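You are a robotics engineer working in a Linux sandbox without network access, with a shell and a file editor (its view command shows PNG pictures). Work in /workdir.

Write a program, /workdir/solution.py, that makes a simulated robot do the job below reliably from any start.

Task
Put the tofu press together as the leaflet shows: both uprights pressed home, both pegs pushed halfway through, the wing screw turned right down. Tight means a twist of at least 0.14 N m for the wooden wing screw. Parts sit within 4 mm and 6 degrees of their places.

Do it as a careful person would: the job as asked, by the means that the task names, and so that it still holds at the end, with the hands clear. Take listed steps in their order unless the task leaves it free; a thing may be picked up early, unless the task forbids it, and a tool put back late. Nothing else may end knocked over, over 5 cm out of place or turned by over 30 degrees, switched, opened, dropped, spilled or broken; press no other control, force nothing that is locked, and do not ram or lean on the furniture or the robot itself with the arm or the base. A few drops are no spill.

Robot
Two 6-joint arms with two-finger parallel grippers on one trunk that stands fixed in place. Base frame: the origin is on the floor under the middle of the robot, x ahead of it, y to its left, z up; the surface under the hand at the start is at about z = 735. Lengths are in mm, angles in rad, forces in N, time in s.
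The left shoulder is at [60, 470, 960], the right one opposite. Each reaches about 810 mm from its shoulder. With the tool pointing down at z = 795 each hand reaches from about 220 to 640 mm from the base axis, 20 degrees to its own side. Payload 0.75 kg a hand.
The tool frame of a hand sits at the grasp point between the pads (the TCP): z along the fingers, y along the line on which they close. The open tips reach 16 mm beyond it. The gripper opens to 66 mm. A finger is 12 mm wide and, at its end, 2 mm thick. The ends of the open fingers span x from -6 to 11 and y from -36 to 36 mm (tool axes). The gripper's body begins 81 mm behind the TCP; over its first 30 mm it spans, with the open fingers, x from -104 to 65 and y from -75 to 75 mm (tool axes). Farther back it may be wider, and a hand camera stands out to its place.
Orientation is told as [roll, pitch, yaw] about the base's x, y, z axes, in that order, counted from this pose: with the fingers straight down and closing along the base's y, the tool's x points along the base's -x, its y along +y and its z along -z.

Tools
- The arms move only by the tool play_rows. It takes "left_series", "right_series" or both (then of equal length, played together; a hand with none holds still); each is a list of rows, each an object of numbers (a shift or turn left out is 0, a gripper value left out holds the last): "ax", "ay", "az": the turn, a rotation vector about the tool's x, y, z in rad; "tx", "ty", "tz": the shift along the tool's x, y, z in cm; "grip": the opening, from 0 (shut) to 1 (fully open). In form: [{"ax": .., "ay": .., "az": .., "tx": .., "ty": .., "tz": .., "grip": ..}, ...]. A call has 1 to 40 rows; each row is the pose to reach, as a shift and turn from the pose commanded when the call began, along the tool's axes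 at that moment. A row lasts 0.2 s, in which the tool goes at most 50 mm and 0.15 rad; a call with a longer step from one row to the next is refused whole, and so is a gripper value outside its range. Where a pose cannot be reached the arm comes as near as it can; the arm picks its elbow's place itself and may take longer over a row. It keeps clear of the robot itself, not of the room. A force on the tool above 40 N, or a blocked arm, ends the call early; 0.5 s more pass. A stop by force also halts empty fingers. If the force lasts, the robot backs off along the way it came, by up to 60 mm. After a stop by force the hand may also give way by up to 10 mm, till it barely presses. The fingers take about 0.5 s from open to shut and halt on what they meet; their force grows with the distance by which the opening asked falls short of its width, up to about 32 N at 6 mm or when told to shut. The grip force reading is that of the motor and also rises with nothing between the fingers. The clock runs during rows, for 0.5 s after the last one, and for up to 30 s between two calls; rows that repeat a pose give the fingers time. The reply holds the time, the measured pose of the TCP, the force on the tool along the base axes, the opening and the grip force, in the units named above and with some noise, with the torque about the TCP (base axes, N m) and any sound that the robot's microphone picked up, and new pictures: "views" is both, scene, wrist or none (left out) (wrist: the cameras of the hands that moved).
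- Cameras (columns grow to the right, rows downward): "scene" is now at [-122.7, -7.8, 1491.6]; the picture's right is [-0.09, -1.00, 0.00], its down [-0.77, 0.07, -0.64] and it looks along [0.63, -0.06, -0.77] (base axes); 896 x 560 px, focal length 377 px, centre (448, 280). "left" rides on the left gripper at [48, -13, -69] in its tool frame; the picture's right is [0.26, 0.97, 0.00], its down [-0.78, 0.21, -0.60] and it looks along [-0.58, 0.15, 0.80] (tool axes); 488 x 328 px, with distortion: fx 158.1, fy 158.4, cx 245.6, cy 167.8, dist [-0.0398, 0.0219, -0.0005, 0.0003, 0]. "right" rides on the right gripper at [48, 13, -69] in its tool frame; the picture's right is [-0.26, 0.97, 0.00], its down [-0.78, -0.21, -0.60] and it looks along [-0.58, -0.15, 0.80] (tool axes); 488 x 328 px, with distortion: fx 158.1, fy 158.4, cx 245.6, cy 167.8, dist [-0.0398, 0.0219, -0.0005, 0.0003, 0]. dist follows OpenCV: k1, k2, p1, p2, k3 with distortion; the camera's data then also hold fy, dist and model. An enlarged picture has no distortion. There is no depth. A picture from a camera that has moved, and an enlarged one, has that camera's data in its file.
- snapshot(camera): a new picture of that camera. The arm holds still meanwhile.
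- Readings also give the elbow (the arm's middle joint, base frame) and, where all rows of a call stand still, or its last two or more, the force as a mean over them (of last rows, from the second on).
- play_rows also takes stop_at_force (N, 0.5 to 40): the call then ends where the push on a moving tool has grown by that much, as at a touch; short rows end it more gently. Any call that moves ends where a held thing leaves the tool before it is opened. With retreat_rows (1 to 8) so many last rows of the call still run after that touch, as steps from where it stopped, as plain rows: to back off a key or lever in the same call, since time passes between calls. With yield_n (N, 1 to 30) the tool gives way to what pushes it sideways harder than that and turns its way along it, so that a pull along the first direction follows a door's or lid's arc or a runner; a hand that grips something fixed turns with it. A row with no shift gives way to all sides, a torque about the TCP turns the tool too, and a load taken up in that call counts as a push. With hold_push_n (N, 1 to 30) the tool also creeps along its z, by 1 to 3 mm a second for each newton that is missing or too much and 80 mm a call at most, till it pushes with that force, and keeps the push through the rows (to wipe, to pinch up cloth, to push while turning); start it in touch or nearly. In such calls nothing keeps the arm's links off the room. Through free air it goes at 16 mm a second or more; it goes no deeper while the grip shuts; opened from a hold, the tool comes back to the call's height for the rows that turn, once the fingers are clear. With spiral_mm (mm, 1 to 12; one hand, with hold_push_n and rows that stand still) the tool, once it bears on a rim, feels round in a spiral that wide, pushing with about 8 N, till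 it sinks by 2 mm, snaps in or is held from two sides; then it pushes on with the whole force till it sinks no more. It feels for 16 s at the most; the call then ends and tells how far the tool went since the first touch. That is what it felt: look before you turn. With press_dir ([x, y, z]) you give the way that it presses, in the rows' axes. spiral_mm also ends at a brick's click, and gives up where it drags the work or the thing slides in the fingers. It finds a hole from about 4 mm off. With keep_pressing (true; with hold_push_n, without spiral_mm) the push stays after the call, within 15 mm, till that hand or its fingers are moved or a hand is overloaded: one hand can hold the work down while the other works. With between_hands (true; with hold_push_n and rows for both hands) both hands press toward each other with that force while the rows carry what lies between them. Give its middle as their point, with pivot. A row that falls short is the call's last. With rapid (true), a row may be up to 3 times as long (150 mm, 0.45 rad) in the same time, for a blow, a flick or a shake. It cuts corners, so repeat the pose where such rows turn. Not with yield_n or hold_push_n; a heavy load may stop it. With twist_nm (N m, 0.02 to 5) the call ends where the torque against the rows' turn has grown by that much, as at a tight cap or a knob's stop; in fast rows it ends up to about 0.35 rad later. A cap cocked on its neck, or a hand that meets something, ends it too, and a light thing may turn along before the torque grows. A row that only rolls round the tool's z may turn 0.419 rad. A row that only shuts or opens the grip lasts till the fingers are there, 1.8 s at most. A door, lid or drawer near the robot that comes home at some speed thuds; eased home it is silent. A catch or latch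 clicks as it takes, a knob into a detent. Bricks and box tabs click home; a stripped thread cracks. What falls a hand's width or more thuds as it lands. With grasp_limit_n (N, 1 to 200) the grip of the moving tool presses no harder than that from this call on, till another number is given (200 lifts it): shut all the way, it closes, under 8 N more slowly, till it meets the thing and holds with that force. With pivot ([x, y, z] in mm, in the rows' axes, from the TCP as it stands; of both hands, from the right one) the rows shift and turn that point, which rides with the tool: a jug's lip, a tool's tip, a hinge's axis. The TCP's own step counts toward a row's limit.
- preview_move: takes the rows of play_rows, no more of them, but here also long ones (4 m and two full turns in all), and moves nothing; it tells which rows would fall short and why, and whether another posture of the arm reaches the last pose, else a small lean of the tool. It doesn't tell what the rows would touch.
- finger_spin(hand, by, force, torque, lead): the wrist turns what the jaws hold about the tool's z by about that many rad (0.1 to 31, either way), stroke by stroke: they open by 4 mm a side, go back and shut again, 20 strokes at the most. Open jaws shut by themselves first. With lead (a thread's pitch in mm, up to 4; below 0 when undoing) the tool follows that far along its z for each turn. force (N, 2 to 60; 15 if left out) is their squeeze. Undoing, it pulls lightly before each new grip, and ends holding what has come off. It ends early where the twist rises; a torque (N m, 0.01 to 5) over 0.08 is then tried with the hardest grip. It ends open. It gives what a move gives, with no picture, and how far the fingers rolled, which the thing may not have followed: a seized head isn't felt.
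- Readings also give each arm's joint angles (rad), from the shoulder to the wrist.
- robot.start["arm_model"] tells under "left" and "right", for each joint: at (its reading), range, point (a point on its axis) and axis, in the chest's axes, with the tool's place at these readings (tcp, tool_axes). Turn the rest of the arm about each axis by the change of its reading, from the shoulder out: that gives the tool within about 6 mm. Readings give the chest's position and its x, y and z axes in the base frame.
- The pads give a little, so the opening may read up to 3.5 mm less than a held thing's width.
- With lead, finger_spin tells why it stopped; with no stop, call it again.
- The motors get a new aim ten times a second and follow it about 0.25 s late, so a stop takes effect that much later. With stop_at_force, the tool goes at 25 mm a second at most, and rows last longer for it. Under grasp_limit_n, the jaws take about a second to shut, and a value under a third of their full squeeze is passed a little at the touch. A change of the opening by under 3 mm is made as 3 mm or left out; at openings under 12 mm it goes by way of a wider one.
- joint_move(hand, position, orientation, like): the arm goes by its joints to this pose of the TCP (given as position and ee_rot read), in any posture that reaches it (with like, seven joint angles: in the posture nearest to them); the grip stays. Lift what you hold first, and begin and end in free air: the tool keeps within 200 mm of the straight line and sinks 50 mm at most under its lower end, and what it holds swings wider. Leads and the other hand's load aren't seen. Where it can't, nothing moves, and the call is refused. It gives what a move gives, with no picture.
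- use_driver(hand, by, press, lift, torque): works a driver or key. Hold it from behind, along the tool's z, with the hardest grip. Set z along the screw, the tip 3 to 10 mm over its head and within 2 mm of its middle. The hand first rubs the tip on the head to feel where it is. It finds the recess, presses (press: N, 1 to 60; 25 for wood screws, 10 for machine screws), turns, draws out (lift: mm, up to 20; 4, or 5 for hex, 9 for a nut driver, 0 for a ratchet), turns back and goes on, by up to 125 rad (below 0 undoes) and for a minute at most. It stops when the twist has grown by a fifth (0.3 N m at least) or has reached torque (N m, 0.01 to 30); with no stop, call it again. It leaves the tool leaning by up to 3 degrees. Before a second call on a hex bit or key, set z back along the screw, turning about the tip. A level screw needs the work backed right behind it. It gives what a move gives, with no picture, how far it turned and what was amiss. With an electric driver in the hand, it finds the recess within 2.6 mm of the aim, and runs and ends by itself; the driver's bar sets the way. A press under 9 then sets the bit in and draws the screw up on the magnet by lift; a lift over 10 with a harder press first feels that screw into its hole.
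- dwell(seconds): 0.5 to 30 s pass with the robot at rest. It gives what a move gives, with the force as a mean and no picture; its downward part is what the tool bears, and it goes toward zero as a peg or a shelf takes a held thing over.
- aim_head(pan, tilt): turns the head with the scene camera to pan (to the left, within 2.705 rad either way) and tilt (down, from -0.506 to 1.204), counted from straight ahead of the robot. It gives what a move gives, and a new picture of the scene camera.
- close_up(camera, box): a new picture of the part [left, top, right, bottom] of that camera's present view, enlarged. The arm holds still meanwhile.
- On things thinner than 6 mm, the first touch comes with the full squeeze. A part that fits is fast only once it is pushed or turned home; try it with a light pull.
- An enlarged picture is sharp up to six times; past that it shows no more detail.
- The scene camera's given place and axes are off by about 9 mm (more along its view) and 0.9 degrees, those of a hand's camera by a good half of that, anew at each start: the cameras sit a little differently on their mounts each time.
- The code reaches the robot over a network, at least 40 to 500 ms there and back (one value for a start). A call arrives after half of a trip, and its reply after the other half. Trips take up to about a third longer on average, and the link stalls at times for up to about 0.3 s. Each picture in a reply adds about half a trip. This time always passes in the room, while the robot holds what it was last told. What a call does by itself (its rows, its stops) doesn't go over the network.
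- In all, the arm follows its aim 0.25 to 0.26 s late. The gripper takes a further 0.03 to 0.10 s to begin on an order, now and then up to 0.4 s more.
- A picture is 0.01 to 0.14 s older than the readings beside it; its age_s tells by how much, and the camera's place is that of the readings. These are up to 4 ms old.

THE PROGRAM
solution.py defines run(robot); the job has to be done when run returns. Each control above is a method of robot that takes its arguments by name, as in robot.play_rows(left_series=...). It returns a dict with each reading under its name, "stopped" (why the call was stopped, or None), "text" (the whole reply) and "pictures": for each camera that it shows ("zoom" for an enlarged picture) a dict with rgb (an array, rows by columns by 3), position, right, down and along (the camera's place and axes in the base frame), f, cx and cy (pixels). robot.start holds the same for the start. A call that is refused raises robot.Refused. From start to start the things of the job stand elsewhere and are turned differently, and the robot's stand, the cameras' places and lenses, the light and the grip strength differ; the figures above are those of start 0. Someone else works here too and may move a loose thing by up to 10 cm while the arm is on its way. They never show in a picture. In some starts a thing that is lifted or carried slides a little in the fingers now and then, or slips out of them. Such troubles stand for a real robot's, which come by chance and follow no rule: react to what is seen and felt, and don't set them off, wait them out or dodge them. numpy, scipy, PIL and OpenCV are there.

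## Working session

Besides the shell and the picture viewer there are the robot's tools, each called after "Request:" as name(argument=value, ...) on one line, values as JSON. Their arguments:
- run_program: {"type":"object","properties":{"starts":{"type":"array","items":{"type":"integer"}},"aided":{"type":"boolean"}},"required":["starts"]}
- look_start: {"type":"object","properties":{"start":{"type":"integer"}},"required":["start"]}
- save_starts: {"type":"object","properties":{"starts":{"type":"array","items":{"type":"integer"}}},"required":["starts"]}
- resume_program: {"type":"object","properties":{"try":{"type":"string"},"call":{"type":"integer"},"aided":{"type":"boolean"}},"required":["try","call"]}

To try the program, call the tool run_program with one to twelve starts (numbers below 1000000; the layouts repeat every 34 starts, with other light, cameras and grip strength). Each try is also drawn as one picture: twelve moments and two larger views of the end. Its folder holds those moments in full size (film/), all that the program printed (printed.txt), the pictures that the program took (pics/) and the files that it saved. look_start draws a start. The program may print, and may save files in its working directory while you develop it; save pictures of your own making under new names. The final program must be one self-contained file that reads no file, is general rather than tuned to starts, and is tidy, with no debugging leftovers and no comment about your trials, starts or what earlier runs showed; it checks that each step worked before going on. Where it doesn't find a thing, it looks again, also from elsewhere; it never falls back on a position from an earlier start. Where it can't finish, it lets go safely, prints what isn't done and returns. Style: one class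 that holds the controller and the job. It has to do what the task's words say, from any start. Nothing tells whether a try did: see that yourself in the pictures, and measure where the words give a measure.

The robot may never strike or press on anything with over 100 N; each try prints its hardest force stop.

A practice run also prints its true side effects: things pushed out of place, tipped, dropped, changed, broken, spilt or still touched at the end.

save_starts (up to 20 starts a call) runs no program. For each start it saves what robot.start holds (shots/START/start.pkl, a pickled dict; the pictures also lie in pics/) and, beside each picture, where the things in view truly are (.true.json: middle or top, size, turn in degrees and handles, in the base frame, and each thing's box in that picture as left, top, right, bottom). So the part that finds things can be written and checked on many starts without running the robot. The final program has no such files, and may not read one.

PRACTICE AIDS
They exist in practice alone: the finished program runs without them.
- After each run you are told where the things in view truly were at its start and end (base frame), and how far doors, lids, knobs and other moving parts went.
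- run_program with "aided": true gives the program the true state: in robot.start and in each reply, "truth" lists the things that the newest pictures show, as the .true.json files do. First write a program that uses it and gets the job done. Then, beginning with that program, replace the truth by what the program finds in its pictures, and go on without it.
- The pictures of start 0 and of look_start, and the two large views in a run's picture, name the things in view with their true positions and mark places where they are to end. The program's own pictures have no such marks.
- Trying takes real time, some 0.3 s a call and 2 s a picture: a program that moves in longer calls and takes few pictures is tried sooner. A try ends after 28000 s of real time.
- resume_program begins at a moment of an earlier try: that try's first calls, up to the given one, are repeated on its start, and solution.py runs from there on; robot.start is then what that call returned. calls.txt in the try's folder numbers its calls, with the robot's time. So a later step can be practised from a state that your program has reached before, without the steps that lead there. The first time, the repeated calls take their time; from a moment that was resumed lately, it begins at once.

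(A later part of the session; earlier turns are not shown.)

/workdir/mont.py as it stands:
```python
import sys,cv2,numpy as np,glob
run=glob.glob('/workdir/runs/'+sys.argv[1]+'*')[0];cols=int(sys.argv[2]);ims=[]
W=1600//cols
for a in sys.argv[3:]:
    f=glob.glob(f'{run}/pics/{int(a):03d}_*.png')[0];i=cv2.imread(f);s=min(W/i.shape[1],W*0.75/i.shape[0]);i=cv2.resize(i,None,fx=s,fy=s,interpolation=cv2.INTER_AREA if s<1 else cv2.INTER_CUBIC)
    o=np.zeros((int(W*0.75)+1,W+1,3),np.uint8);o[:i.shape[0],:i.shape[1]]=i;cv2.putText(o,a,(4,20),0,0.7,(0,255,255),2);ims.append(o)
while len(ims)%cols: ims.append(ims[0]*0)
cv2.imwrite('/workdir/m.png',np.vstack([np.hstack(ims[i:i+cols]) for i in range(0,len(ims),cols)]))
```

View /workdir/m.png

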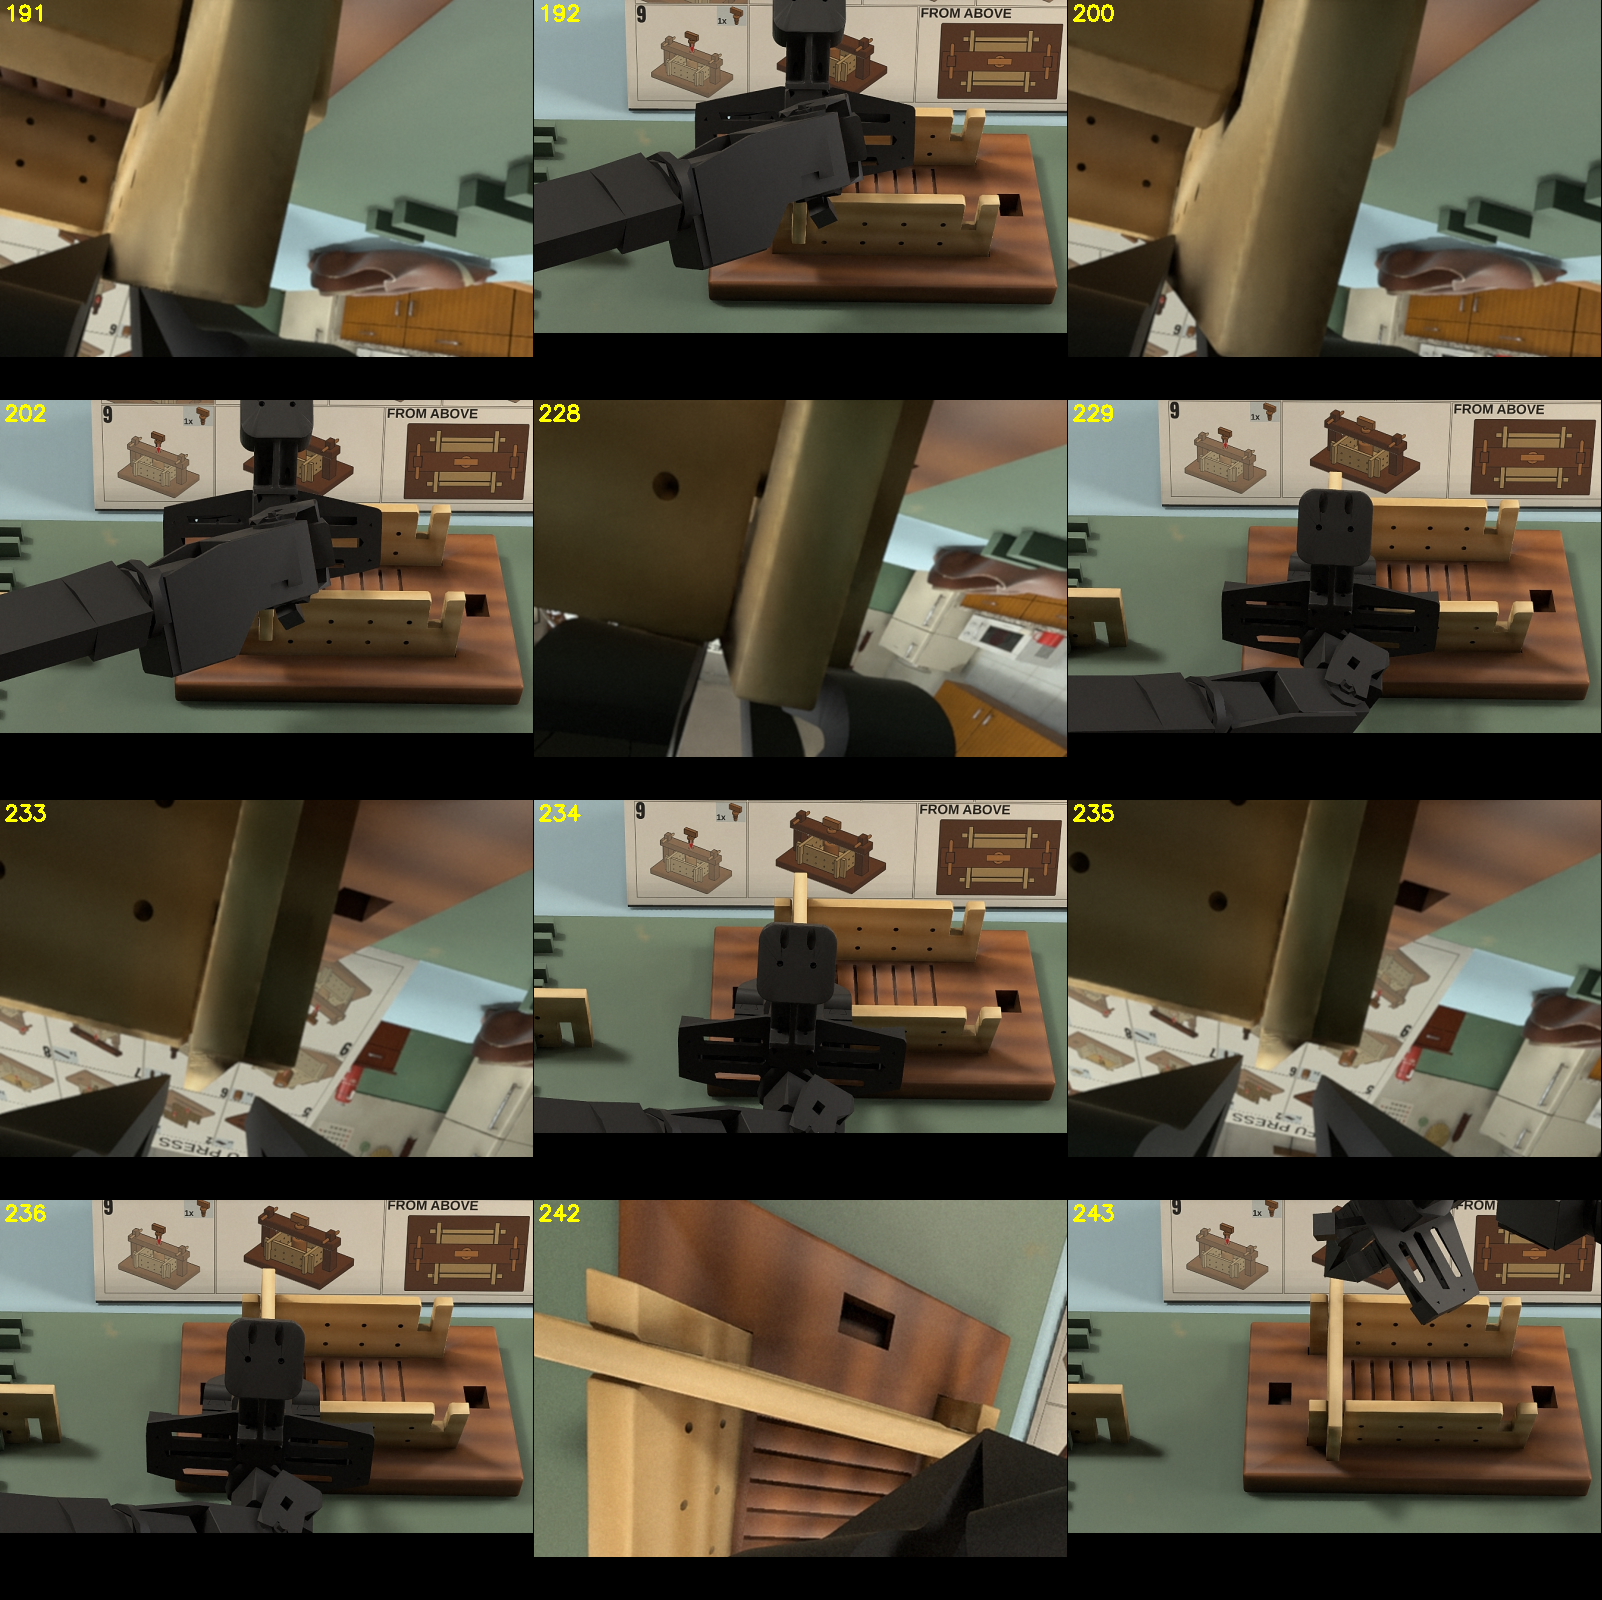

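```bash
cd /workdir && python3 mont.py 048_start285 3 249 250 253 254 261 262 273 274 278 280 567 569
```

```text
(no output)
```

View /workdir/m.png

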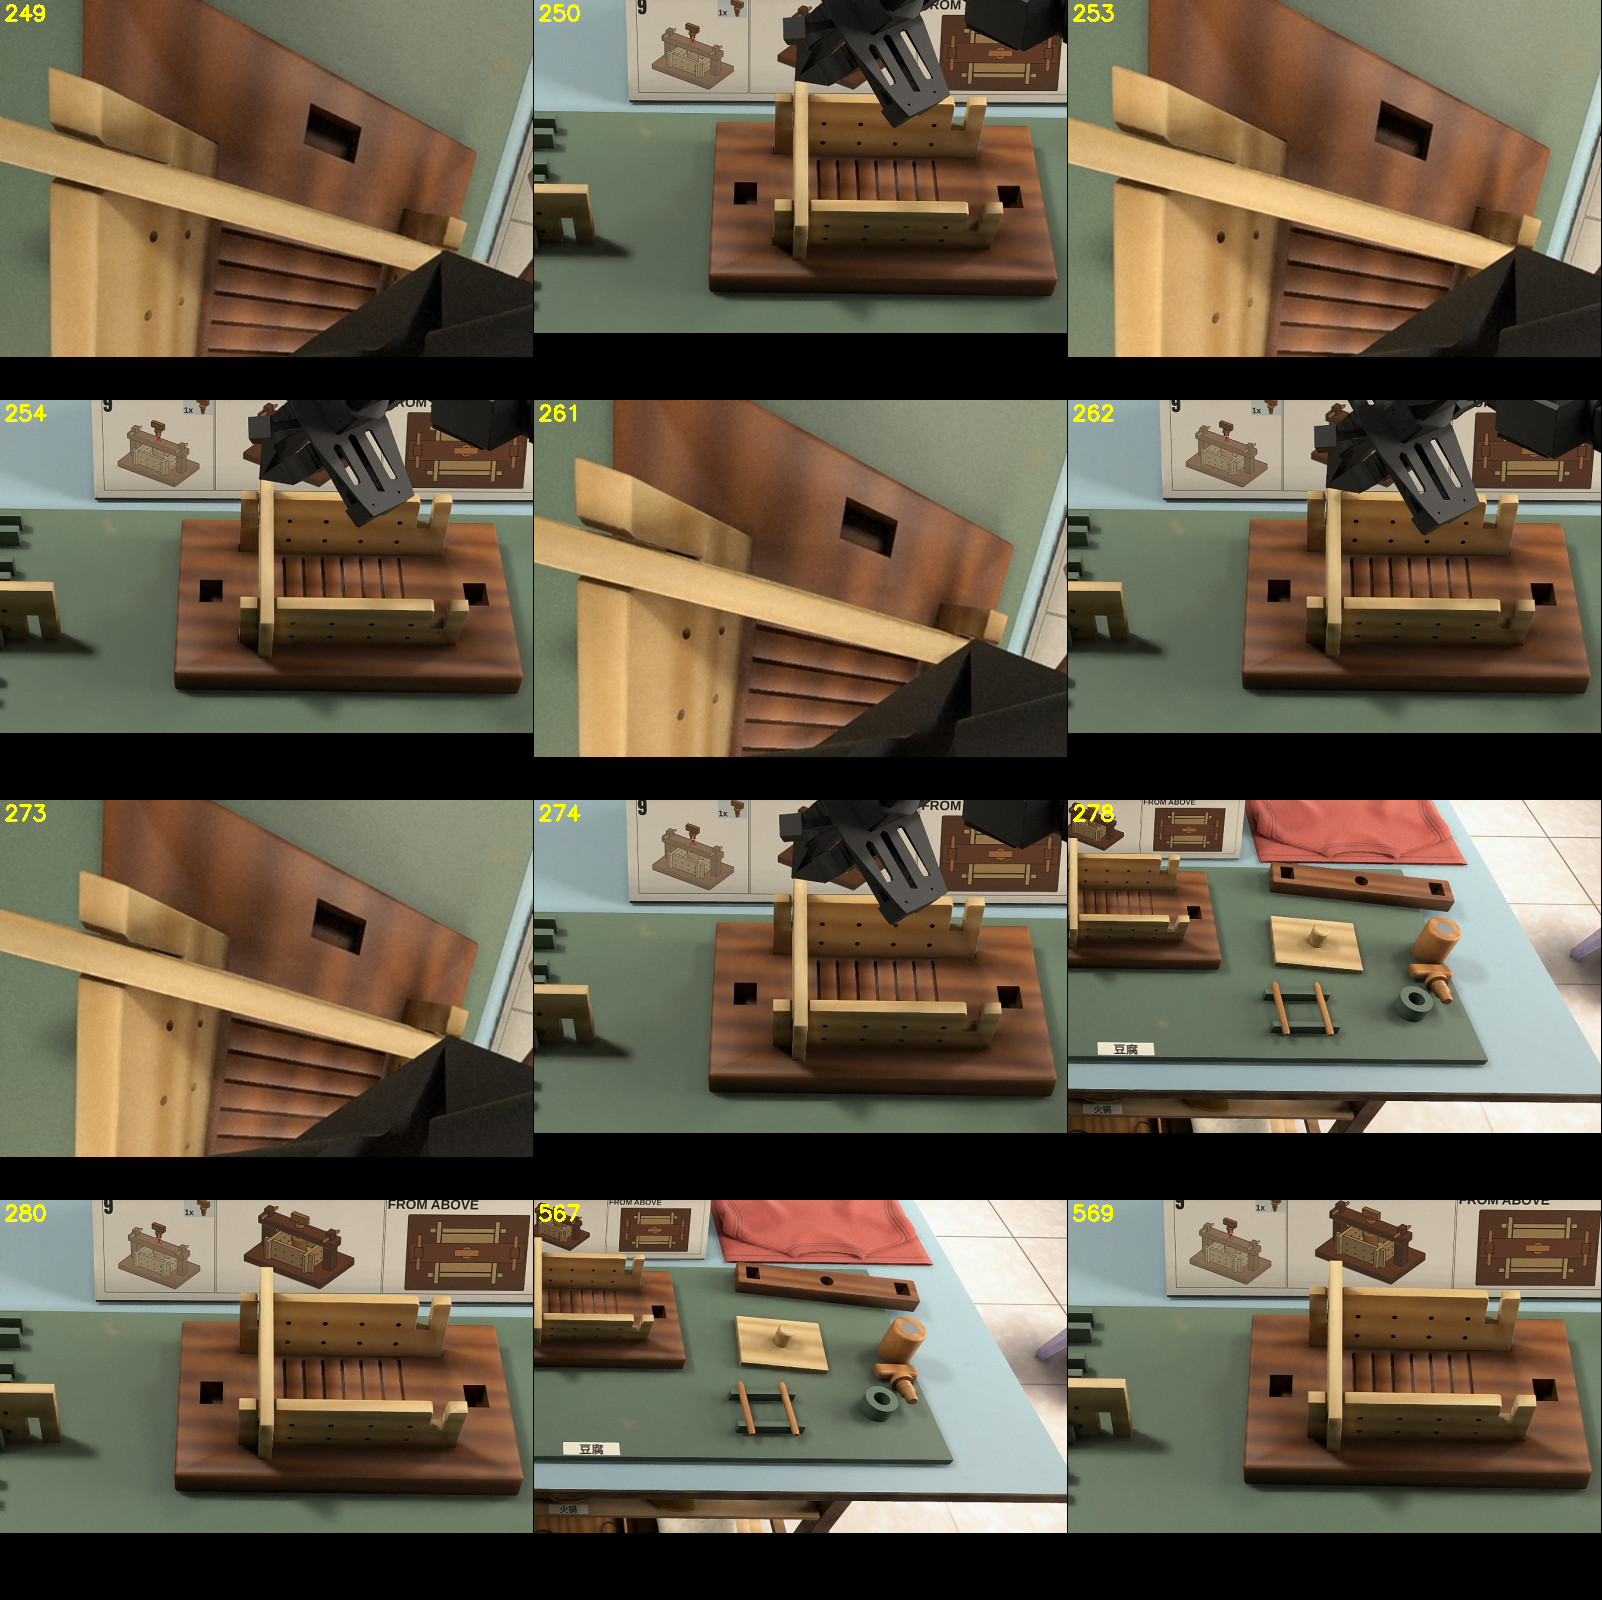

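```bash
cd /workdir && sed -n 1,88p src/i_see.py; grep -n "def best_match" -A22 src/i_see.py; grep -n "def wandering" -A12 src/*.py | cut -d- -f3-; grep -n "def goal" -A14 src/*.py | cut -d- -f3-; sed -n 24,42p src/d_vision.py
```

```text
    # ------------------------------------------------------------ seeing

    def blockers(self):
        return [self.trunk, self.board, self.base] + self.parts + [n for a in self.arms for n in [a.tool] + a.links]

    def built(self):
        """The base and the parts that are on it."""
        return [self.base] + [part for part in self.parts if part.parent is self.base]

    def picture(self, eye, points, margin=12.0):
        """An enlarged picture that takes in these points, with so many mm around them."""
        lens = self.lenses[eye.name]
        local = carry(inverse(world(eye)), points)
        depth = np.maximum(local[:, 2:], 0.3 * np.linalg.norm(local, axis=1, keepdims=True))
        pixels, border = lens.centre + lens.f * local[:, :2] / depth, lens.f * margin / depth
        low, high = np.clip((pixels - border).min(0), 0, lens.size), np.clip((pixels + border).max(0), 0, lens.size)
        size = lens.size * np.clip(((high - low) / lens.size).max(), 1 / 6, 0.98)
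        corner = np.clip((low + high - size) / 2, 0, lens.size - size)
        reply = self.robot.close_up(camera=eye.name, box=np.r_[corner, corner + size].tolist())
        return new_view(reply["pictures"]["zoom"], eye)

    def in_kit(self, points):
        return carry(self.base.local, points)

    def on_board(self, points):
        return carry(world(self.board), points)

    def over_base(self, points):
        return (np.abs(carry(inverse(self.base.local), points)[..., :2]) < (100, 150)).all(-1)

    def new_part(self, kind, place, shift=2.0, angle=2.0):
        part = frame(place, shape=kind.shape, name=kind.name)
        part.kind, part.doubt, part.step, part.merit = kind, np.linalg.inv(spread(shift, angle)), None, 1.0
        return part

    def find_kit(self, pan, tilt):
        """Finds the base with the board and its racks, and with them the head camera's true pose.
        Gives pictures of the table, or None."""
        picture = self.take(self.robot.aim_head(pan=pan, tilt=tilt))["pictures"]["scene"]
        given = camera_pose(picture)
        self.head = frame(given, name="scene")
        view = new_view(picture, self.head)
        self.base = frame(pose(), shape=base_shape())
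        self.board = frame(pose(), self.base, board_shape())
        self.table = frame(pose(), self.board)
        self.table.fronts = np.full(len(STRIPS), 130)
        turns = turn(np.arange(-16, 17, 4)[:, None] * DEG * Z)
        spots = level_net((330, 720), (-260, 260), SURFACE - TABLE_TOP, 6)
        tone = view.image[..., 1]
        wood = np.clip((tone - np.percentile(sample(tone, project(view, spots)[0]), 25) - 0.18) / 0.2, 0, 1)
        scores = sweep(view, self.base.shape, turns, spots, wood, np.zeros(wood.shape, bool))
        kinds, flipped = self.kinds, turn(np.pi * X)
        stowed = [(kinds.long, pose((x, 300, 9))) for x in (30, 85)]
        stowed += [(kinds.short, pose((x, 300, 6), flipped)) for x in (-30, -85)]
        stowed += [(kinds.peg, pose((-155, y, -10), turn(np.pi / 2 * Y))) for y in (-200, -255)]
        self.parts = [self.new_part(kind, place, 1.5, 1.0) for kind, place in stowed]
        for part in self.parts:
            part.parent = self.base
        things = [self.base, self.board] + self.parts
        level = np.diag([10, 10, 0.01, 1e-5, 1e-5, 3 * DEG]) ** 2
        depth = 14 ** 2 * np.outer(*[np.r_[given[:3, 2], 0, 0, 0]] * 2)
        head_belief = (self.head, given, np.linalg.inv(np.linalg.inv(spread(7, 0.8)) + depth))
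        for _ in range(4):
            k, i = np.unravel_index(scores.argmax(), scores.shape)
            scores[:, np.linalg.norm(spots - spots[i], axis=1) < 25] = -9
            self.base.local, self.head.local = pose(spots[i], turns[k]), given.copy()
            views = self.survey()
            for _ in range(3):
                search(views, things, things, self.base, level * 0.3)
                search(views, things, things, self.head, np.linalg.inv(spread(3, 0.3)) + depth, 3000)
                beliefs = [(self.base, self.base.local.copy(), np.linalg.inv(level * 4)), head_belief]
                result = fit(views, things, things, beliefs, (9, 6, 4, 2.5, 1.5))
                if min(result.share(self.base), result.share(*things)) > 0.68:
                    break
            if result.share(*things) > 0.58:
                break
        else:
            return None
        views += [self.picture(self.head, self.in_kit([(-85, -135, -24), (-85, 135, -24), (85, 0, 0)]))]
        fit(views, things, things, beliefs, (2.5, 1.5, 1, 1))
        for node in self.parts + [self.board]:
            attach(node, None)
        self.base.doubt = sliding(0.5)
        self.head.home = self.head.local.copy()
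        return views[:2]

    def survey(self):
393:    def best_match(self, views, node, starts, doubt):
394-        """Fits one thing, or the base with all that is on it, from each of these poses and leaves it at
395-        the best; tells how well it matches."""
396-        things = self.built() if node is self.base else [node]
397-        tries = [(self.match(views, things, [node], [start], [doubt]).share(*things), node.local) for start in starts]
398-        share, node.local = max(tries, key=lambda attempt: attempt[0])
399-        node.doubt = doubt * min(1.0, 2.0 / doubt[0, 0])
400-        return share
src/i_see.py:363:    def wandering(self, node, shift, angle):
        """The covariance of the ways in which a thing may have moved unseen."""
        if node is self.base:
            return sliding(shift, angle / 2)
        if node.parent is None:
            return sliding(shift, angle / 2) + np.linalg.inv(spread(shift / 4, angle / 5))
        if node.parent is not self.base:
            return swinging(node, shift, angle)
        if node.kind is self.kinds.screw:
            return np.linalg.inv(spread(shift / 10, np.array([0.2, 0.2, 1]) * angle))
        if node.kind is self.kinds.peg:
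            return np.linalg.inv(spread(np.array([shift, 0.6, 0.15]), np.array([0.3, 0.2, 2.0])))
        if node.kind is self.kinds.long:
src/j_plan.py:32:    def goal(self, step, out=0.0):
        """Where a step's part belongs, going by where its mates truly are, so many mm short of home."""
        home = self.base.local @ step.home
        moves = [carry(world(mate.part) @ inverse(self.base.local @ mate.part.home), self.in_kit(point))
                 - self.in_kit(point) for mate, point in step.mates]
        if len(moves) == 2:
            span = self.in_kit(step.mates[1][1]) - self.in_kit(step.mates[0][1])
            home = nudge(home, np.r_[0, 0, 0, 0, 0, np.cross(span, moves[1] - moves[0])[2] / (span @ span)])
        way = self.base.local[:3, :3] @ step.way
        move = np.mean(moves, 0) if moves else np.zeros(3)
        return shifted(home, move - (move @ way + out) * way)

    def put_costs(self, arm, part, step, grasps, widths, slack=0.0):
        """What it costs to set a part in from each grasp, for each of its like turns and for each
        distance short of home at which it may be let go of."""


def sliding(shift, angle=None):
    """The covariance of a pose that may have slid and turned on a level top."""
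    return np.diag(np.r_[shift, shift, 0.02 * shift, np.array([0.01, 0.01, 1]) * (angle or 0.4 * shift) * DEG] ** 2)


def pivoting(part, pivot, shifts, angles):
    """The covariance of a part that may have shifted, or turned about a point, in its parent's axes."""
    lever = np.eye(6)
    lever[:3, 3:] = -cross_matrix(part.local[:3, 3] - pivot)
    return lever @ np.diag(np.r_[shifts, np.array(angles) * DEG] ** 2) @ lever.T


def swinging(part, shift, angle):
    """The covariance of a held part that may have slid between the pads, or swung about them."""
    return pivoting(part, PAD, (shift, 0.7, shift), (1.5, angle, 1.5))
```

```bash
cd /workdir && sed -n 1,133p src/j_plan.py; sed -n 42,139p src/f_plan.py
```

```text
    # ------------------------------------------------------------ planning

    HANDOVER_COST, RELAY_COST = 6.0, 32.0

    def strain(self, arm, tools):
        """How awkward each run of tool poses (last axis but two) is for an arm; inf if beyond it."""
        tools = np.array(tools)
        tools[..., :3, 3] -= arm.error[6:9]
        q, left = backward(arm, tools)
        q = q - arm.error[:6]
        room = np.minimum(q - arm.limits[:, 0], arm.limits[:, 1] - q).min(-1)
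        cost = (22 / np.maximum(left - 3, 1e-3) + 0.12 / np.maximum(room - 0.08, 1e-5)
                + 0.2 / np.maximum(q[..., 4] - 0.15, 1e-5)).max(-1)
        jump = np.abs(q - q[..., :1, :]).max((-1, -2))
        return np.where((cost < 7) & (jump < 0.9), cost + jump, np.inf)

    def run_costs(self, arm, tools, openings, solids, slack=0.0):
        """The cost of each run of tool poses, with the hand's opening at each of them."""
        shape = tools.shape[:-3]
        openings = np.broadcast_to(openings, tools.shape[:-2]).reshape(-1, tools.shape[-3])
        tools = tools.reshape(-1, *tools.shape[-3:])
        costs = self.strain(arm, tools)
        some = np.nonzero(np.isfinite(costs))[0]
        if len(some):
            keys = np.round(np.c_[tools[some, 0, :3].reshape(-1, 12) * 20 + 0.013, openings[some, 0]])
            _, first, back = np.unique(keys.astype(int), axis=0, return_index=True, return_inverse=True)
            room = hand_room(tools[some[first]], openings[some[first]], solids).min(1)[back.ravel()] + slack
            costs[some] += np.where(room > 0.3, 3 / (np.maximum(room, 0.3) + 0.5) - 0.35, np.inf)
        return costs.reshape(shape)

    def goal(self, step, out=0.0):
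        """Where a step's part belongs, going by where its mates truly are, so many mm short of home."""
        home = self.base.local @ step.home
        moves = [carry(world(mate.part) @ inverse(self.base.local @ mate.part.home), self.in_kit(point))
                 - self.in_kit(point) for mate, point in step.mates]
        if len(moves) == 2:
            span = self.in_kit(step.mates[1][1]) - self.in_kit(step.mates[0][1])
            home = nudge(home, np.r_[0, 0, 0, 0, 0, np.cross(span, moves[1] - moves[0])[2] / (span @ span)])
        way = self.base.local[:3, :3] @ step.way
        move = np.mean(moves, 0) if moves else np.zeros(3)
        return shifted(home, move - (move @ way + out) * way)

    def put_costs(self, arm, part, step, grasps, widths, slack=0.0):
        """What it costs to set a part in from each grasp, for each of its like turns and for each
        distance short of home at which it may be let go of."""
        costs, spans = [], widths[:, None, None] + np.array([0, 0, RELEASE, RELEASE])
        solids = self.obstacles(without=[part])
        for last in step.lasts:
            outs = (step.entry + 22, max(step.entry / 2, last), last, last)
            tools = np.array([self.goal(step, out) for out in outs]) @ (part.kind.twins @ grasps[:, None])[:, :, None]
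            tools[:, :, 3] = backed(tools[:, :, 3], 30)
            costs.append(self.run_costs(arm, tools, spans, solids, slack) + 0.3 * (last - step.lasts[0]))
        return np.stack(costs, -1)

    def guard_costs(self, arm, tools, openings):
        """What it costs to come near the robot's body, which it guards by its own readings, in each run
        of tool poses. That counts for more with each grasp that has failed."""
        read = forward(arm, backward(arm, pose(-arm.error[6:9]) @ tools)[0] - arm.error[:6])[0]
        tools = np.concatenate([tools, self.trunk.local @ read], 1)
        room = hand_room(tools, openings, solids_of([self.trunk]), 20.0).min(1)
        return np.where(room > -7, (20 - room) ** 2 / 70 * (1 + len(self.failures)), np.inf)

    def pick_costs(self, arm, part, way):
        """What it costs to take a part by each grasp; those like one that has failed cost more. Thin
        things are not taken with the hand leaning."""
        kind, openings = part.kind, opening_for(part.kind, way)[:, None]
        at = world(part) @ kind.grasps @ way.lean
        tools = np.stack([at, backed(at, 18), backed(at, 40), pose(30 * Z) @ at], 1)
        costs = self.run_costs(arm, tools, openings, self.obstacles(without=[part, self.trunk]), way.slack)
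        some = np.isfinite(costs)
        costs[some] += self.guard_costs(arm, tools[some], openings[some])
        for failed in self.failures:
            costs += 2.5 * (np.linalg.norm((at - failed) * [40, 40, 40, 1], axis=(1, 2)) < 28)
        thick = (kind.widths > 23) | (kind is self.kinds.upright)
        return np.where(thick | (way.angle == 0), costs + way.cost, np.inf)

    def pair_costs(self, kind, grasp, width, opening, takes):
        """What it costs for the other hand to take each of these grasps while this one holds."""
        ways = np.stack([backed(kind.grasps[takes], d) for d in (0, 20, 45)], 1)
        hands = [frame(grasp, shape=hand_shape(round(span))) for span in (width, opening)]
        hands.append(frame(backed(grasp, 25), shape=hands[1].shape))
        room = hand_room(ways, kind.openings[takes, None], solids_of(hands), 20.0).min(1)
        return np.where(room > 5, 14 / np.maximum(room, 5) - 0.7, np.inf)

    def spread_best(self, kind, costs, count):
        """The cheapest grasps, leaving out those much like a cheaper one."""
        marks = carry_all(kind.grasps, np.array([PAD, (0, 0, -45), (25, 0, 0)])).reshape(len(costs), -1)
        costs, chosen = costs.copy(), []
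        while len(chosen) < count and np.isfinite(costs.min()):
            chosen.append(int(costs.argmin()))
            costs[np.linalg.norm(marks - marks[chosen[-1]], axis=1) < (12 if len(kind.twins) == 2 else 24)] = np.inf
        return np.array(chosen, int)

    def values(self, part, step):
        """For each arm, what it costs to finish the step from each grasp without letting go."""
        kind = part.kind
        return {arm.side: self.put_costs(arm, part, step, kind.grasps, kind.widths).min((1, 2)) + kind.costs
                for arm in self.arms}

    def passes(self, kind, grasp, width, opening, theirs, mine):
        """The other hand's grasps, with what it costs to finish by way of each. Where that hand
        cannot finish, it is to hold the part while this one takes it anew."""
        takes = self.spread_best(kind, theirs, 40)
        costs = self.pair_costs(kind, grasp, width, opening, takes) + theirs[takes] if len(takes) else np.zeros(0)
        if not np.isfinite(costs).any():
            takes, costs = self.spread_best(kind, kind.costs, 150), np.full(150, np.inf)
            costs = costs[:len(takes)]
            for last in self.spread_best(kind, mine, 8):
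                onward = self.pair_costs(kind, kind.grasps[last], kind.widths[last], kind.openings[last], takes)
                costs = np.minimum(costs, onward + mine[last] + self.HANDOVER_COST)
            costs = costs + 0.5 * kind.costs[takes] + self.pair_costs(kind, grasp, width, opening, takes)
        return takes, costs + self.HANDOVER_COST

    def plan_pick(self, part, step):
        """The arm, grasp and manner with which the step costs least in all. At worst the part is taken
        only to be laid down again where it is handier."""
        kind, values, options = part.kind, self.values(part, step), []
        for way in MANNERS:
            if any(o.cost < 10 + way.cost and o.way.cost < way.cost for o in options):
                continue
            for arm in self.arms:
                picks = self.pick_costs(arm, part, way)
                mine, theirs = values[arm.side], values[self.other(arm).side]
                for costs in (picks + mine, picks + 0.5 * kind.costs + self.RELAY_COST):
                    options.append(Record(arm=arm, index=int(costs.argmin()), way=way, cost=costs.min(), direct=True))
                for k in self.spread_best(kind, picks + 0.5 * kind.costs, 24):
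                    start = picks[k] + 0.5 * kind.costs[k]
                    if start + self.HANDOVER_COST + min(theirs.min(), 9 + mine.min()) < min(o.cost for o in options):
                        costs = self.passes(kind, kind.grasps[k], kind.widths[k], kind.openings[k], theirs, mine)[1]
                        options.append(Record(arm=arm, index=k, way=way, cost=start + costs.min(), direct=False))
        return min(options, key=lambda option: option.cost)

def backed(tools, distance):
    """Tool poses drawn back along their own fingers."""
    return tools @ pose(-distance * Z)


def manner(angle=0.0, short=0.0, play=np.inf, slack=0.0, cost=0.0):
    """A way to take a grasp: with the hand leaning along the line on which it closes, so many mm short,
    opened by no more than play beyond the width, and with some slack in its clearance."""
    lean = pose(PAD - short * Z, turn(angle * X)) @ pose(-PAD)
    return Record(angle=abs(angle), lean=lean, play=play, slack=slack, cost=cost)


MANNERS = [manner(), manner(12 * DEG, 4, cost=4), manner(-12 * DEG, 4, cost=4),
           manner(play=8, cost=4), manner(short=4.5, play=8, slack=1.2, cost=6),
           manner(21 * DEG, 4, cost=9), manner(-21 * DEG, 4, cost=9),
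           manner(33 * DEG, 4, 8, 1.2, cost=22), manner(-33 * DEG, 4, 8, 1.2, cost=22)]


def opening_for(kind, way):
    """How far the fingers open to take each of a kind's grasps in this manner."""
    return np.minimum(np.minimum(kind.openings, kind.widths + way.play) + 30 * way.angle, FULL_OPENING)


def round_pinches(levels, width, cost):
    return [((0, 0, z), turn(a * Z) @ X, width, cost(z)) for z in levels for a in np.arange(12) * np.pi / 12]


def new_kind(name, shape, pinches, rests, twins=2, pale=False):
    """A kind of part. A pinch is the middle between the pads, the line on which they close, the
    width and a cost; a rest is a turn in which it may lie; twins counts its like turns about z."""
    tools, widths, plays, costs = [], [], [], []
    for point, axis, width, cost, *play in pinches:
        start = Z if abs(axis[2]) < 0.5 else X
        for y in (np.array(axis), -np.array(axis)):
            for z in turn(np.arange(36)[:, None] * np.pi / 18 * y) @ start:
                axes = np.c_[np.cross(y, z), y, z]
                tools.append(pose(point - axes @ PAD, axes))
                widths.append(width)
                plays.append(min(play[0] if play else 16.0, FULL_OPENING - width))
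                costs.append(cost)
    tools, widths, plays, costs = (np.array(v, float) for v in (tools, widths, plays, costs))
    solids = solids_of([frame(pose(), shape=shape)])
    way_in = np.stack([backed(tools, d) for d in (0, 12, 25)], 1)
    keep = ((hand_room(way_in, (widths + plays)[:, None], solids).min(1) > 0.4)
            & (hand_room(tools, widths + 1.5, solids) > -0.2))
    return Record(name=name, shape=shape, pale=pale, rests=rests,
                  grasps=tools[keep], widths=widths[keep], openings=(widths + plays)[keep], costs=costs[keep],
                  twins=np.array([pose(axes=turn(2 * np.pi * k / twins * Z)) for k in range(twins)]))


def tilted(rolls, tilts):
    """Rests of a part that is first rolled about its z and then tipped over, in degrees."""
    return [turn(t * DEG * Y) @ turn(r * DEG * Z) for r in rolls for t in tilts]


def peg_kind():
    """Grasps in which the hand's camera sees the peg's free end endways on cost more."""
    pinches = round_pinches([-34, -30, -9, 9, 30, 34], 8, lambda z: 0.6 * (abs(z) > 32))
    peg = new_kind("peg", peg_shape(), pinches, tilted([0], [90]), 24)
    pads, eyes = carry_all(peg.grasps, np.array([PAD, HAND_CAMERA])).transpose(1, 0, 2)
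    sights = unit(eyes + 40 * np.sign(pads[:, 2:]) * Z)
    peg.costs += 10 * np.maximum(0.55 - np.linalg.norm(sights[:, :2], axis=1), 0)
    return peg


def kinds_of_part():
    long_pinches = [((0, y, z), X, 10, abs(y) / 60 + (z < 20)) for y in (-48, -25, 0, 25, 48) for z in (21, -21)]
    long_pinches += [((0, 76 * k, z), X, 10, 1.8) for k in (-1, 1) for z in (20, -14)]
    long_pinches += [((x, 77.7 * k, 27), Y, 14.6, 5.0, 4.0) for k in (-1, 1) for x in (-4, 4)]
    short_pinches = [((0, y, z), X, 10, abs(y) / 50 + (z > 0)) for y in (-32, -16, 0, 16, 32) for z in (-18, 18)]
    short_pinches += [((0, y, -23), X, 10, 0.7 + abs(y) / 50) for y in (-58, -28, -14, 0, 14, 28, 58)]
    short_pinches += [((x, 62.8 * k, 22), Y, 14.3, 6.0, 4.0) for k in (-1, 1) for x in (-4, 4)]
    plate_pinches = round_pinches([9, 13], 21.6, lambda z: (z - 9) / 5)
    plate_pinches += [((x, y, -14), Z, 9.7, 3) for x, y in ((32, 0), (-32, 0), (0, 47), (0, -47))]
    upright_pinches = [((0, 0, z), axis, width, abs(z + 5) / 50) for z in (-38, -22, -6, 10)
                       for axis, width in ((X, 32), (Y, 26))]
    upright_pinches += [((0, 0, z), axis, width, z / 60) for z in (38, 60) for axis, width in ((X, 24), (Y, 18))]
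    beam_pinches = [((0, y, 2 * (axis is X)), axis, width, abs(y) / 30) for y in (-75, -50, -25, 0, 25, 50, 75)
                    for axis, width in ((X, 44), (Z, 24))]
    screw_pinches = [((0, y, 27), X, 14, abs(y) / 20) for y in (-15, 0, 15)] + [((0, 0, 27), Y, 54, 1.5)]
    screw_pinches += round_pinches([1.8], 28, lambda z: 1.0) + round_pinches([-12], 18.2, lambda z: 0.5)
    side_rests = tilted([0], [0, 50, 73, 90, 107, 130, 180])
    return Record(
        long=new_kind("long side", side_shape(85, 66, NOTCH_Y, 3, (-45, -15, 15, 45), (9, -13)),
                      long_pinches, side_rests, pale=True),
        short=new_kind("short side", side_shape(70, 60, GROOVE_X, -1, (-30, -10, 10, 30), (-6, 16)),
                       short_pinches, side_rests, pale=True),
        plate=new_kind("plate", plate_shape(), plate_pinches,
                       tilted([0], [0, 138]) + tilted([90], [149]), pale=True),
        block=new_kind("block", block_shape(), round_pinches([-14, 0, 15], 44, lambda z: abs(z) / 40),
                       tilted([0], [0, 90, 180]), 24),
        upright=new_kind("upright", upright_shape(), upright_pinches,
                         tilted([90], [0, 78, 90, 102]) + tilted([0], [78, 90, 102])),
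        beam=new_kind("beam", beam_shape(), beam_pinches, tilted([0], [0, 90])),
        peg=peg_kind(),
        screw=new_kind("wing screw", screw_shape(), screw_pinches,
                       tilted([0], [88, 103]) + tilted([-25, 25], [115]) + tilted([-60, 60, 90], [125])
                       + tilted([0], [180]), 24))
```

```bash
cd /workdir && sed -n 296,400p src/i_see.py; sed -n 198,299p src/d_vision.py
```

```text
            search(views, [fingers], [], arm.eye, np.linalg.inv(spread(5, 0.1)))
            result = fit(views, [fingers], [], [(arm.eye, given, spread(7, 0.25))], (3, 2, 1.5, 1, 1))
            if best is None or result.share(fingers) > best[0]:
                best = (result.share(fingers), arm.eye.local)
        arm.eye.local = best[1]

    def calibrate(self, arm):
        """Learns an arm's error by looking at the base from a few sides."""
        self.grip(arm, FULL_OPENING)
        tips = [(0, -45, 16), (0, 45, 16), (0, 0, -25)]
        views = [self.picture(arm.eye, carry(arm.tool.local, tips))]
        toward = unit((self.base.local[:3, 3] - arm.shoulder) * [1, 1, 0])
        facing, good = np.arctan2(toward[1], toward[0]), 0
        for back, high, lean, spin in ((170, 200, 0, 0), (130, 170, -0.3, 0.9), (130, 170, 0.3, -0.9)) * 2:
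            axes = turn(facing * Z) @ turn(lean * X) @ turn(-0.25 * Y) @ turn(spin * Z) @ TOOL_DOWN
            target = self.within_reach(arm, pose(self.base.local[:3, 3] - back * toward + high * Z, axes))
            self.travel(arm, self.posture(arm, target))
            if len(views) == 1:
                views.append(self.picture(arm.eye, carry(arm.tool.local, tips)))
                self.find_fingers(arm, views)
            seen = self.look([arm], [], self.in_kit([(x, y, 0) for x in (-120, 100) for y in (-200, 200)]), head=False)
            good += seen.share(self.base) > 0.55
            if good == 3:
                return
        raise Trouble(f"the {arm.side} hand's camera does not find the base")

    def look(self, arms, parts, points, head=True):
        """Fits the hands, what they hold, the base and the given parts to new pictures of these
        points. Where one of them matches poorly, it is sought more and more widely."""
        views = [self.picture(arm.eye, points) for arm in arms] + ([self.picture(self.head, points)] if head else [])
        held = [arm.held for arm in arms if arm.held]
        for part in held:
            part.doubt = part.doubt + np.linalg.inv(spread(0.4, 0.5)) * (part.parent is not self.base)
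        parts = [part for part in parts if not among(part, held)] + held
        nodes = [arm.tool for arm in arms] + parts + [self.base]
        things = [self.base, self.board] + [p for p in self.parts if p.step or among(p, parts)]
        starts = [node.local.copy() for node in nodes]
        doubts = [self.tool_doubt(arm) for arm in arms] + [node.doubt for node in nodes[len(arms):]]
        result, at_base = self.match(views, things, nodes, starts, doubts), head and self.over_base(points).any()
        for limit, shift, angle in ((0.78, 5, 9), (0.6, 15, 22)):
            poor = [part for part in parts if result.share(part) < limit and not (part.step and limit > 0.7)]
            lost = at_base and result.seen(*self.built()) > 20 and result.share(*self.built()) < limit - 0.13
            if not poor and not lost:
                break
            judged, poor = poor + self.built() * bool(lost), poor + [self.base] * bool(lost)
            found = [node.local for node in nodes]
            wider = [doubt + self.wandering(node, shift, angle) if among(node, poor) else doubt
                     for node, doubt in zip(nodes, doubts)]
            second = self.match(views, things, nodes, starts, wider)
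            if second.share(*judged) > result.share(*judged) + 0.07:
                result = second
            else:
                for node, place in zip(nodes, found):
                    node.local = place
        result.views = views
        if result.share(*things) < 0.35:
            for node, start in zip(nodes, starts):
                node.local = start
            return result
        blocks = [result.covariance[6 * k:6 * k + 6, 6 * k:6 * k + 6] for k in range(len(nodes))]
        for arm, block in zip(arms, blocks):
            self.correct(arm, block)
        for part, block in zip(parts, blocks[len(arms):]):
            part.doubt = block + np.linalg.inv(spread(0.15, 0.1))
        self.base.doubt = blocks[-1] + sliding(0.1)
        return result

    def wandering(self, node, shift, angle):
        """The covariance of the ways in which a thing may have moved unseen."""
        if node is self.base:
            return sliding(shift, angle / 2)
        if node.parent is None:
            return sliding(shift, angle / 2) + np.linalg.inv(spread(shift / 4, angle / 5))
        if node.parent is not self.base:
            return swinging(node, shift, angle)
        if node.kind is self.kinds.screw:
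            return np.linalg.inv(spread(shift / 10, np.array([0.2, 0.2, 1]) * angle))
        if node.kind is self.kinds.peg:
            return np.linalg.inv(spread(np.array([shift, 0.6, 0.15]), np.array([0.3, 0.2, 2.0])))
        if node.kind is self.kinds.long:
            foot = node.local[:3, 3] * [1, 1, 0]
            return pivoting(node, foot, np.array([0.1, 0.1, 0.2]) * shift, np.array([0.1, 0.5, 0.05]) * angle)
        return np.linalg.inv(spread(shift / 2, angle / 2))

    def match(self, views, things, nodes, starts, doubts):
        """Fits frames from these starting poses, with a search first for those much in doubt."""
        blockers = self.blockers()
        for node, start in zip(nodes, starts):
            node.local = start.copy()
        sizes = [np.sqrt(np.diag(d)[:3].max()) + 60 * np.sqrt(np.diag(d)[3:].max()) for d in doubts]
        for node, doubt, size in zip(nodes, doubts, sizes):
            if size > 3.5:
                search(views, things, blockers, node, doubt * 1.5, 4000 if size > 10 else 1500)
        beliefs = [(node, start, np.linalg.inv(doubt)) for node, start, doubt in zip(nodes, starts, doubts)]
        beliefs.append((self.head, self.head.home, spread(0.4, 0.02)))
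        return fit(views, things, blockers, beliefs, (4, 2.5, 1.5, 1, 1) if max(sizes) > 2 else (2.5, 1.5, 1, 1))

    def best_match(self, views, node, starts, doubt):
        """Fits one thing, or the base with all that is on it, from each of these poses and leaves it at
        the best; tells how well it matches."""
        things = self.built() if node is self.base else [node]
        tries = [(self.match(views, things, [node], [start], [doubt]).share(*things), node.local) for start in starts]
        share, node.local = max(tries, key=lambda attempt: attempt[0])
        node.doubt = doubt * min(1.0, 2.0 / doubt[0, 0])
        return share
    return miss, rows


def fit(views, things, blockers, beliefs, reaches=(4, 2.5, 1.5, 1.0)):
    """Moves the frames in beliefs, (frame, expected pose, information), till the edges of the
    things lie on those in the pictures. Tells the covariance and how well each thing matches."""
    free = [b[0] for b in beliefs]
    groups, normal = [], np.eye(6 * len(free))
    for reach in reaches:
        solids = solids_of(blockers)
        groups = [visible_edges(v, t, solids, 1.0 + 0.3 * reach) for v in views for t in things]
        groups = [g for g in groups if len(g.pixels)]
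        for g in groups:
            find_edges(g, reach)
        for tight in (0.5, 0.35, 0.25):
            normal, pull = np.zeros((6 * len(free),) * 2), np.zeros(6 * len(free))
            for k, (node, expected, information) in enumerate(beliefs):
                part = slice(6 * k, 6 * k + 6)
                normal[part, part] += information
                pull[part] += information @ gap(node.local, expected)
            for g in groups:
                miss, rows = edge_rows(g, free)
                width = np.maximum(tight * reach * g.scale, 0.5)
                noise = 0.5 ** 2 + (0.35 * g.scale) ** 2 + 0.3 * width ** 2
                weight = g.weight * g.strength / (1 + (miss / width) ** 2) ** 1.5 / noise * 0.5
                normal += rows.T @ (rows * weight[:, None])
                pull += rows.T @ (miss * weight)
                g.miss = miss
            if free:
                step = np.linalg.solve(normal, pull)
                for k, node in enumerate(free):
                    node.local = nudge(node.local, step[6 * k:6 * k + 6])
    matched, seen = {}, {}
    for g in groups:
        good = (g.strength > 0) * np.exp(-(g.miss / np.maximum(0.9 * g.scale, 1.2)) ** 2)
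        matched[id(g.node)] = matched.get(id(g.node), 0) + (good * g.weight).sum()
        seen[id(g.node)] = seen.get(id(g.node), 0) + g.weight.sum()
    return Record(covariance=np.linalg.inv(normal),
                  seen=lambda *nodes: sum(seen.get(id(n), 0) for n in nodes),
                  share=lambda *nodes: (sum(matched.get(id(n), 0) for n in nodes)
                                        / max(sum(seen.get(id(n), 0) for n in nodes), 8)))


def slope_maps(view, blur):
    """The strength of the picture's edges by direction, smeared over so many pixels."""
    if blur not in view.slopes:
        dx, dy = (cv2.Sobel(view.image, cv2.CV_32F, *d, scale=1 / 8) for d in ((1, 0), (0, 1)))
        xx, yy, xy = (dx * dx).sum(2), (dy * dy).sum(2), (dx * dy).sum(2)
        size = np.sqrt(xx + yy)
        bearing = 0.5 * np.arctan2(2 * xy, xx - yy)
        size = np.clip((size - 0.015) / 0.06, 0, 1)
        disc = cv2.getStructuringElement(cv2.MORPH_ELLIPSE, (2 * (blur // 2) + 1,) * 2)
        maps = []
        for k in range(8):
            layer = size * np.maximum(np.cos(2 * (bearing - k * np.pi / 8)), 0) ** 3
            layer = cv2.dilate(cv2.blur(layer.astype(np.float32), (3, 3)), disc)
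            maps.append(cv2.GaussianBlur(layer, (0, 0), 0.5 * blur))
        view.slopes[blur] = np.array(maps)
    return view.slopes[blur]


def edge_score(view, blur, pixels, normal):
    """The edge strength under samples at these pixels (any leading axes), none outside the picture."""
    maps = slope_maps(view, blur)
    layer = np.round(np.arctan2(normal[..., 1], normal[..., 0]) * 8 / np.pi).astype(int) % 8
    u, v = np.round(pixels[..., 0]).astype(int), np.round(pixels[..., 1]).astype(int)
    inside = (u >= 0) & (v >= 0) & (u < view.size[0]) & (v < view.size[1])
    return maps[layer, v.clip(0, view.size[1] - 1), u.clip(0, view.size[0] - 1)] * inside


def search(views, things, blockers, node, covariance, tries=1500):
    """Moves one frame to where the things' edges match best, within the given spread."""
    solids = solids_of(blockers)
    groups = [visible_edges(v, t, solids, 2.0) for v in views for t in things]
    stride = 1 + sum(len(g.pixels) for g in groups) // 450
    chance = np.random.default_rng(0)
    root = np.linalg.cholesky(covariance + 1e-10 * np.eye(6))
    start, origin = node.local.copy(), world(node)[:3, 3]
    outer = np.eye(3) if node.parent is None else world(node.parent)[:3, :3]
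    pool = np.zeros((1, 6))
    for width, blur in ((1.0, 7), (0.4, 5), (0.2, 3), (0.1, 3)):
        draws = pool[chance.integers(len(pool), size=tries)] + width * chance.standard_normal((tries, 6))
        draws[:len(pool)] = pool
        steps = draws @ root.T
        turns, shifts = turn(steps[:, 3:] @ outer.T), steps[:, :3] @ outer.T
        score, total = np.zeros(tries), 1e-6
        for g in groups:
            sign = among(node, lineage(g.node)) - among(node, lineage(g.view.eye))
            if not sign or not len(g.pixels):
                continue
            points = carry(world(g.node), g.local[::stride]) - origin
            if sign > 0:
                points = points @ turns.transpose(0, 2, 1) + shifts[:, None]
            else:
                points = (points - shifts[:, None]) @ turns
            pixels = project(g.view, points + origin)[0]
            score += edge_score(g.view, blur, pixels, g.normal[::stride]) @ g.weight[::stride]
            total += g.weight[::stride].sum()
        score = score / total - 0.004 * (draws ** 2).sum(1)
        pool = draws[np.argsort(-score)[:12]]
    node.local = nudge(start, root @ pool[0])
```

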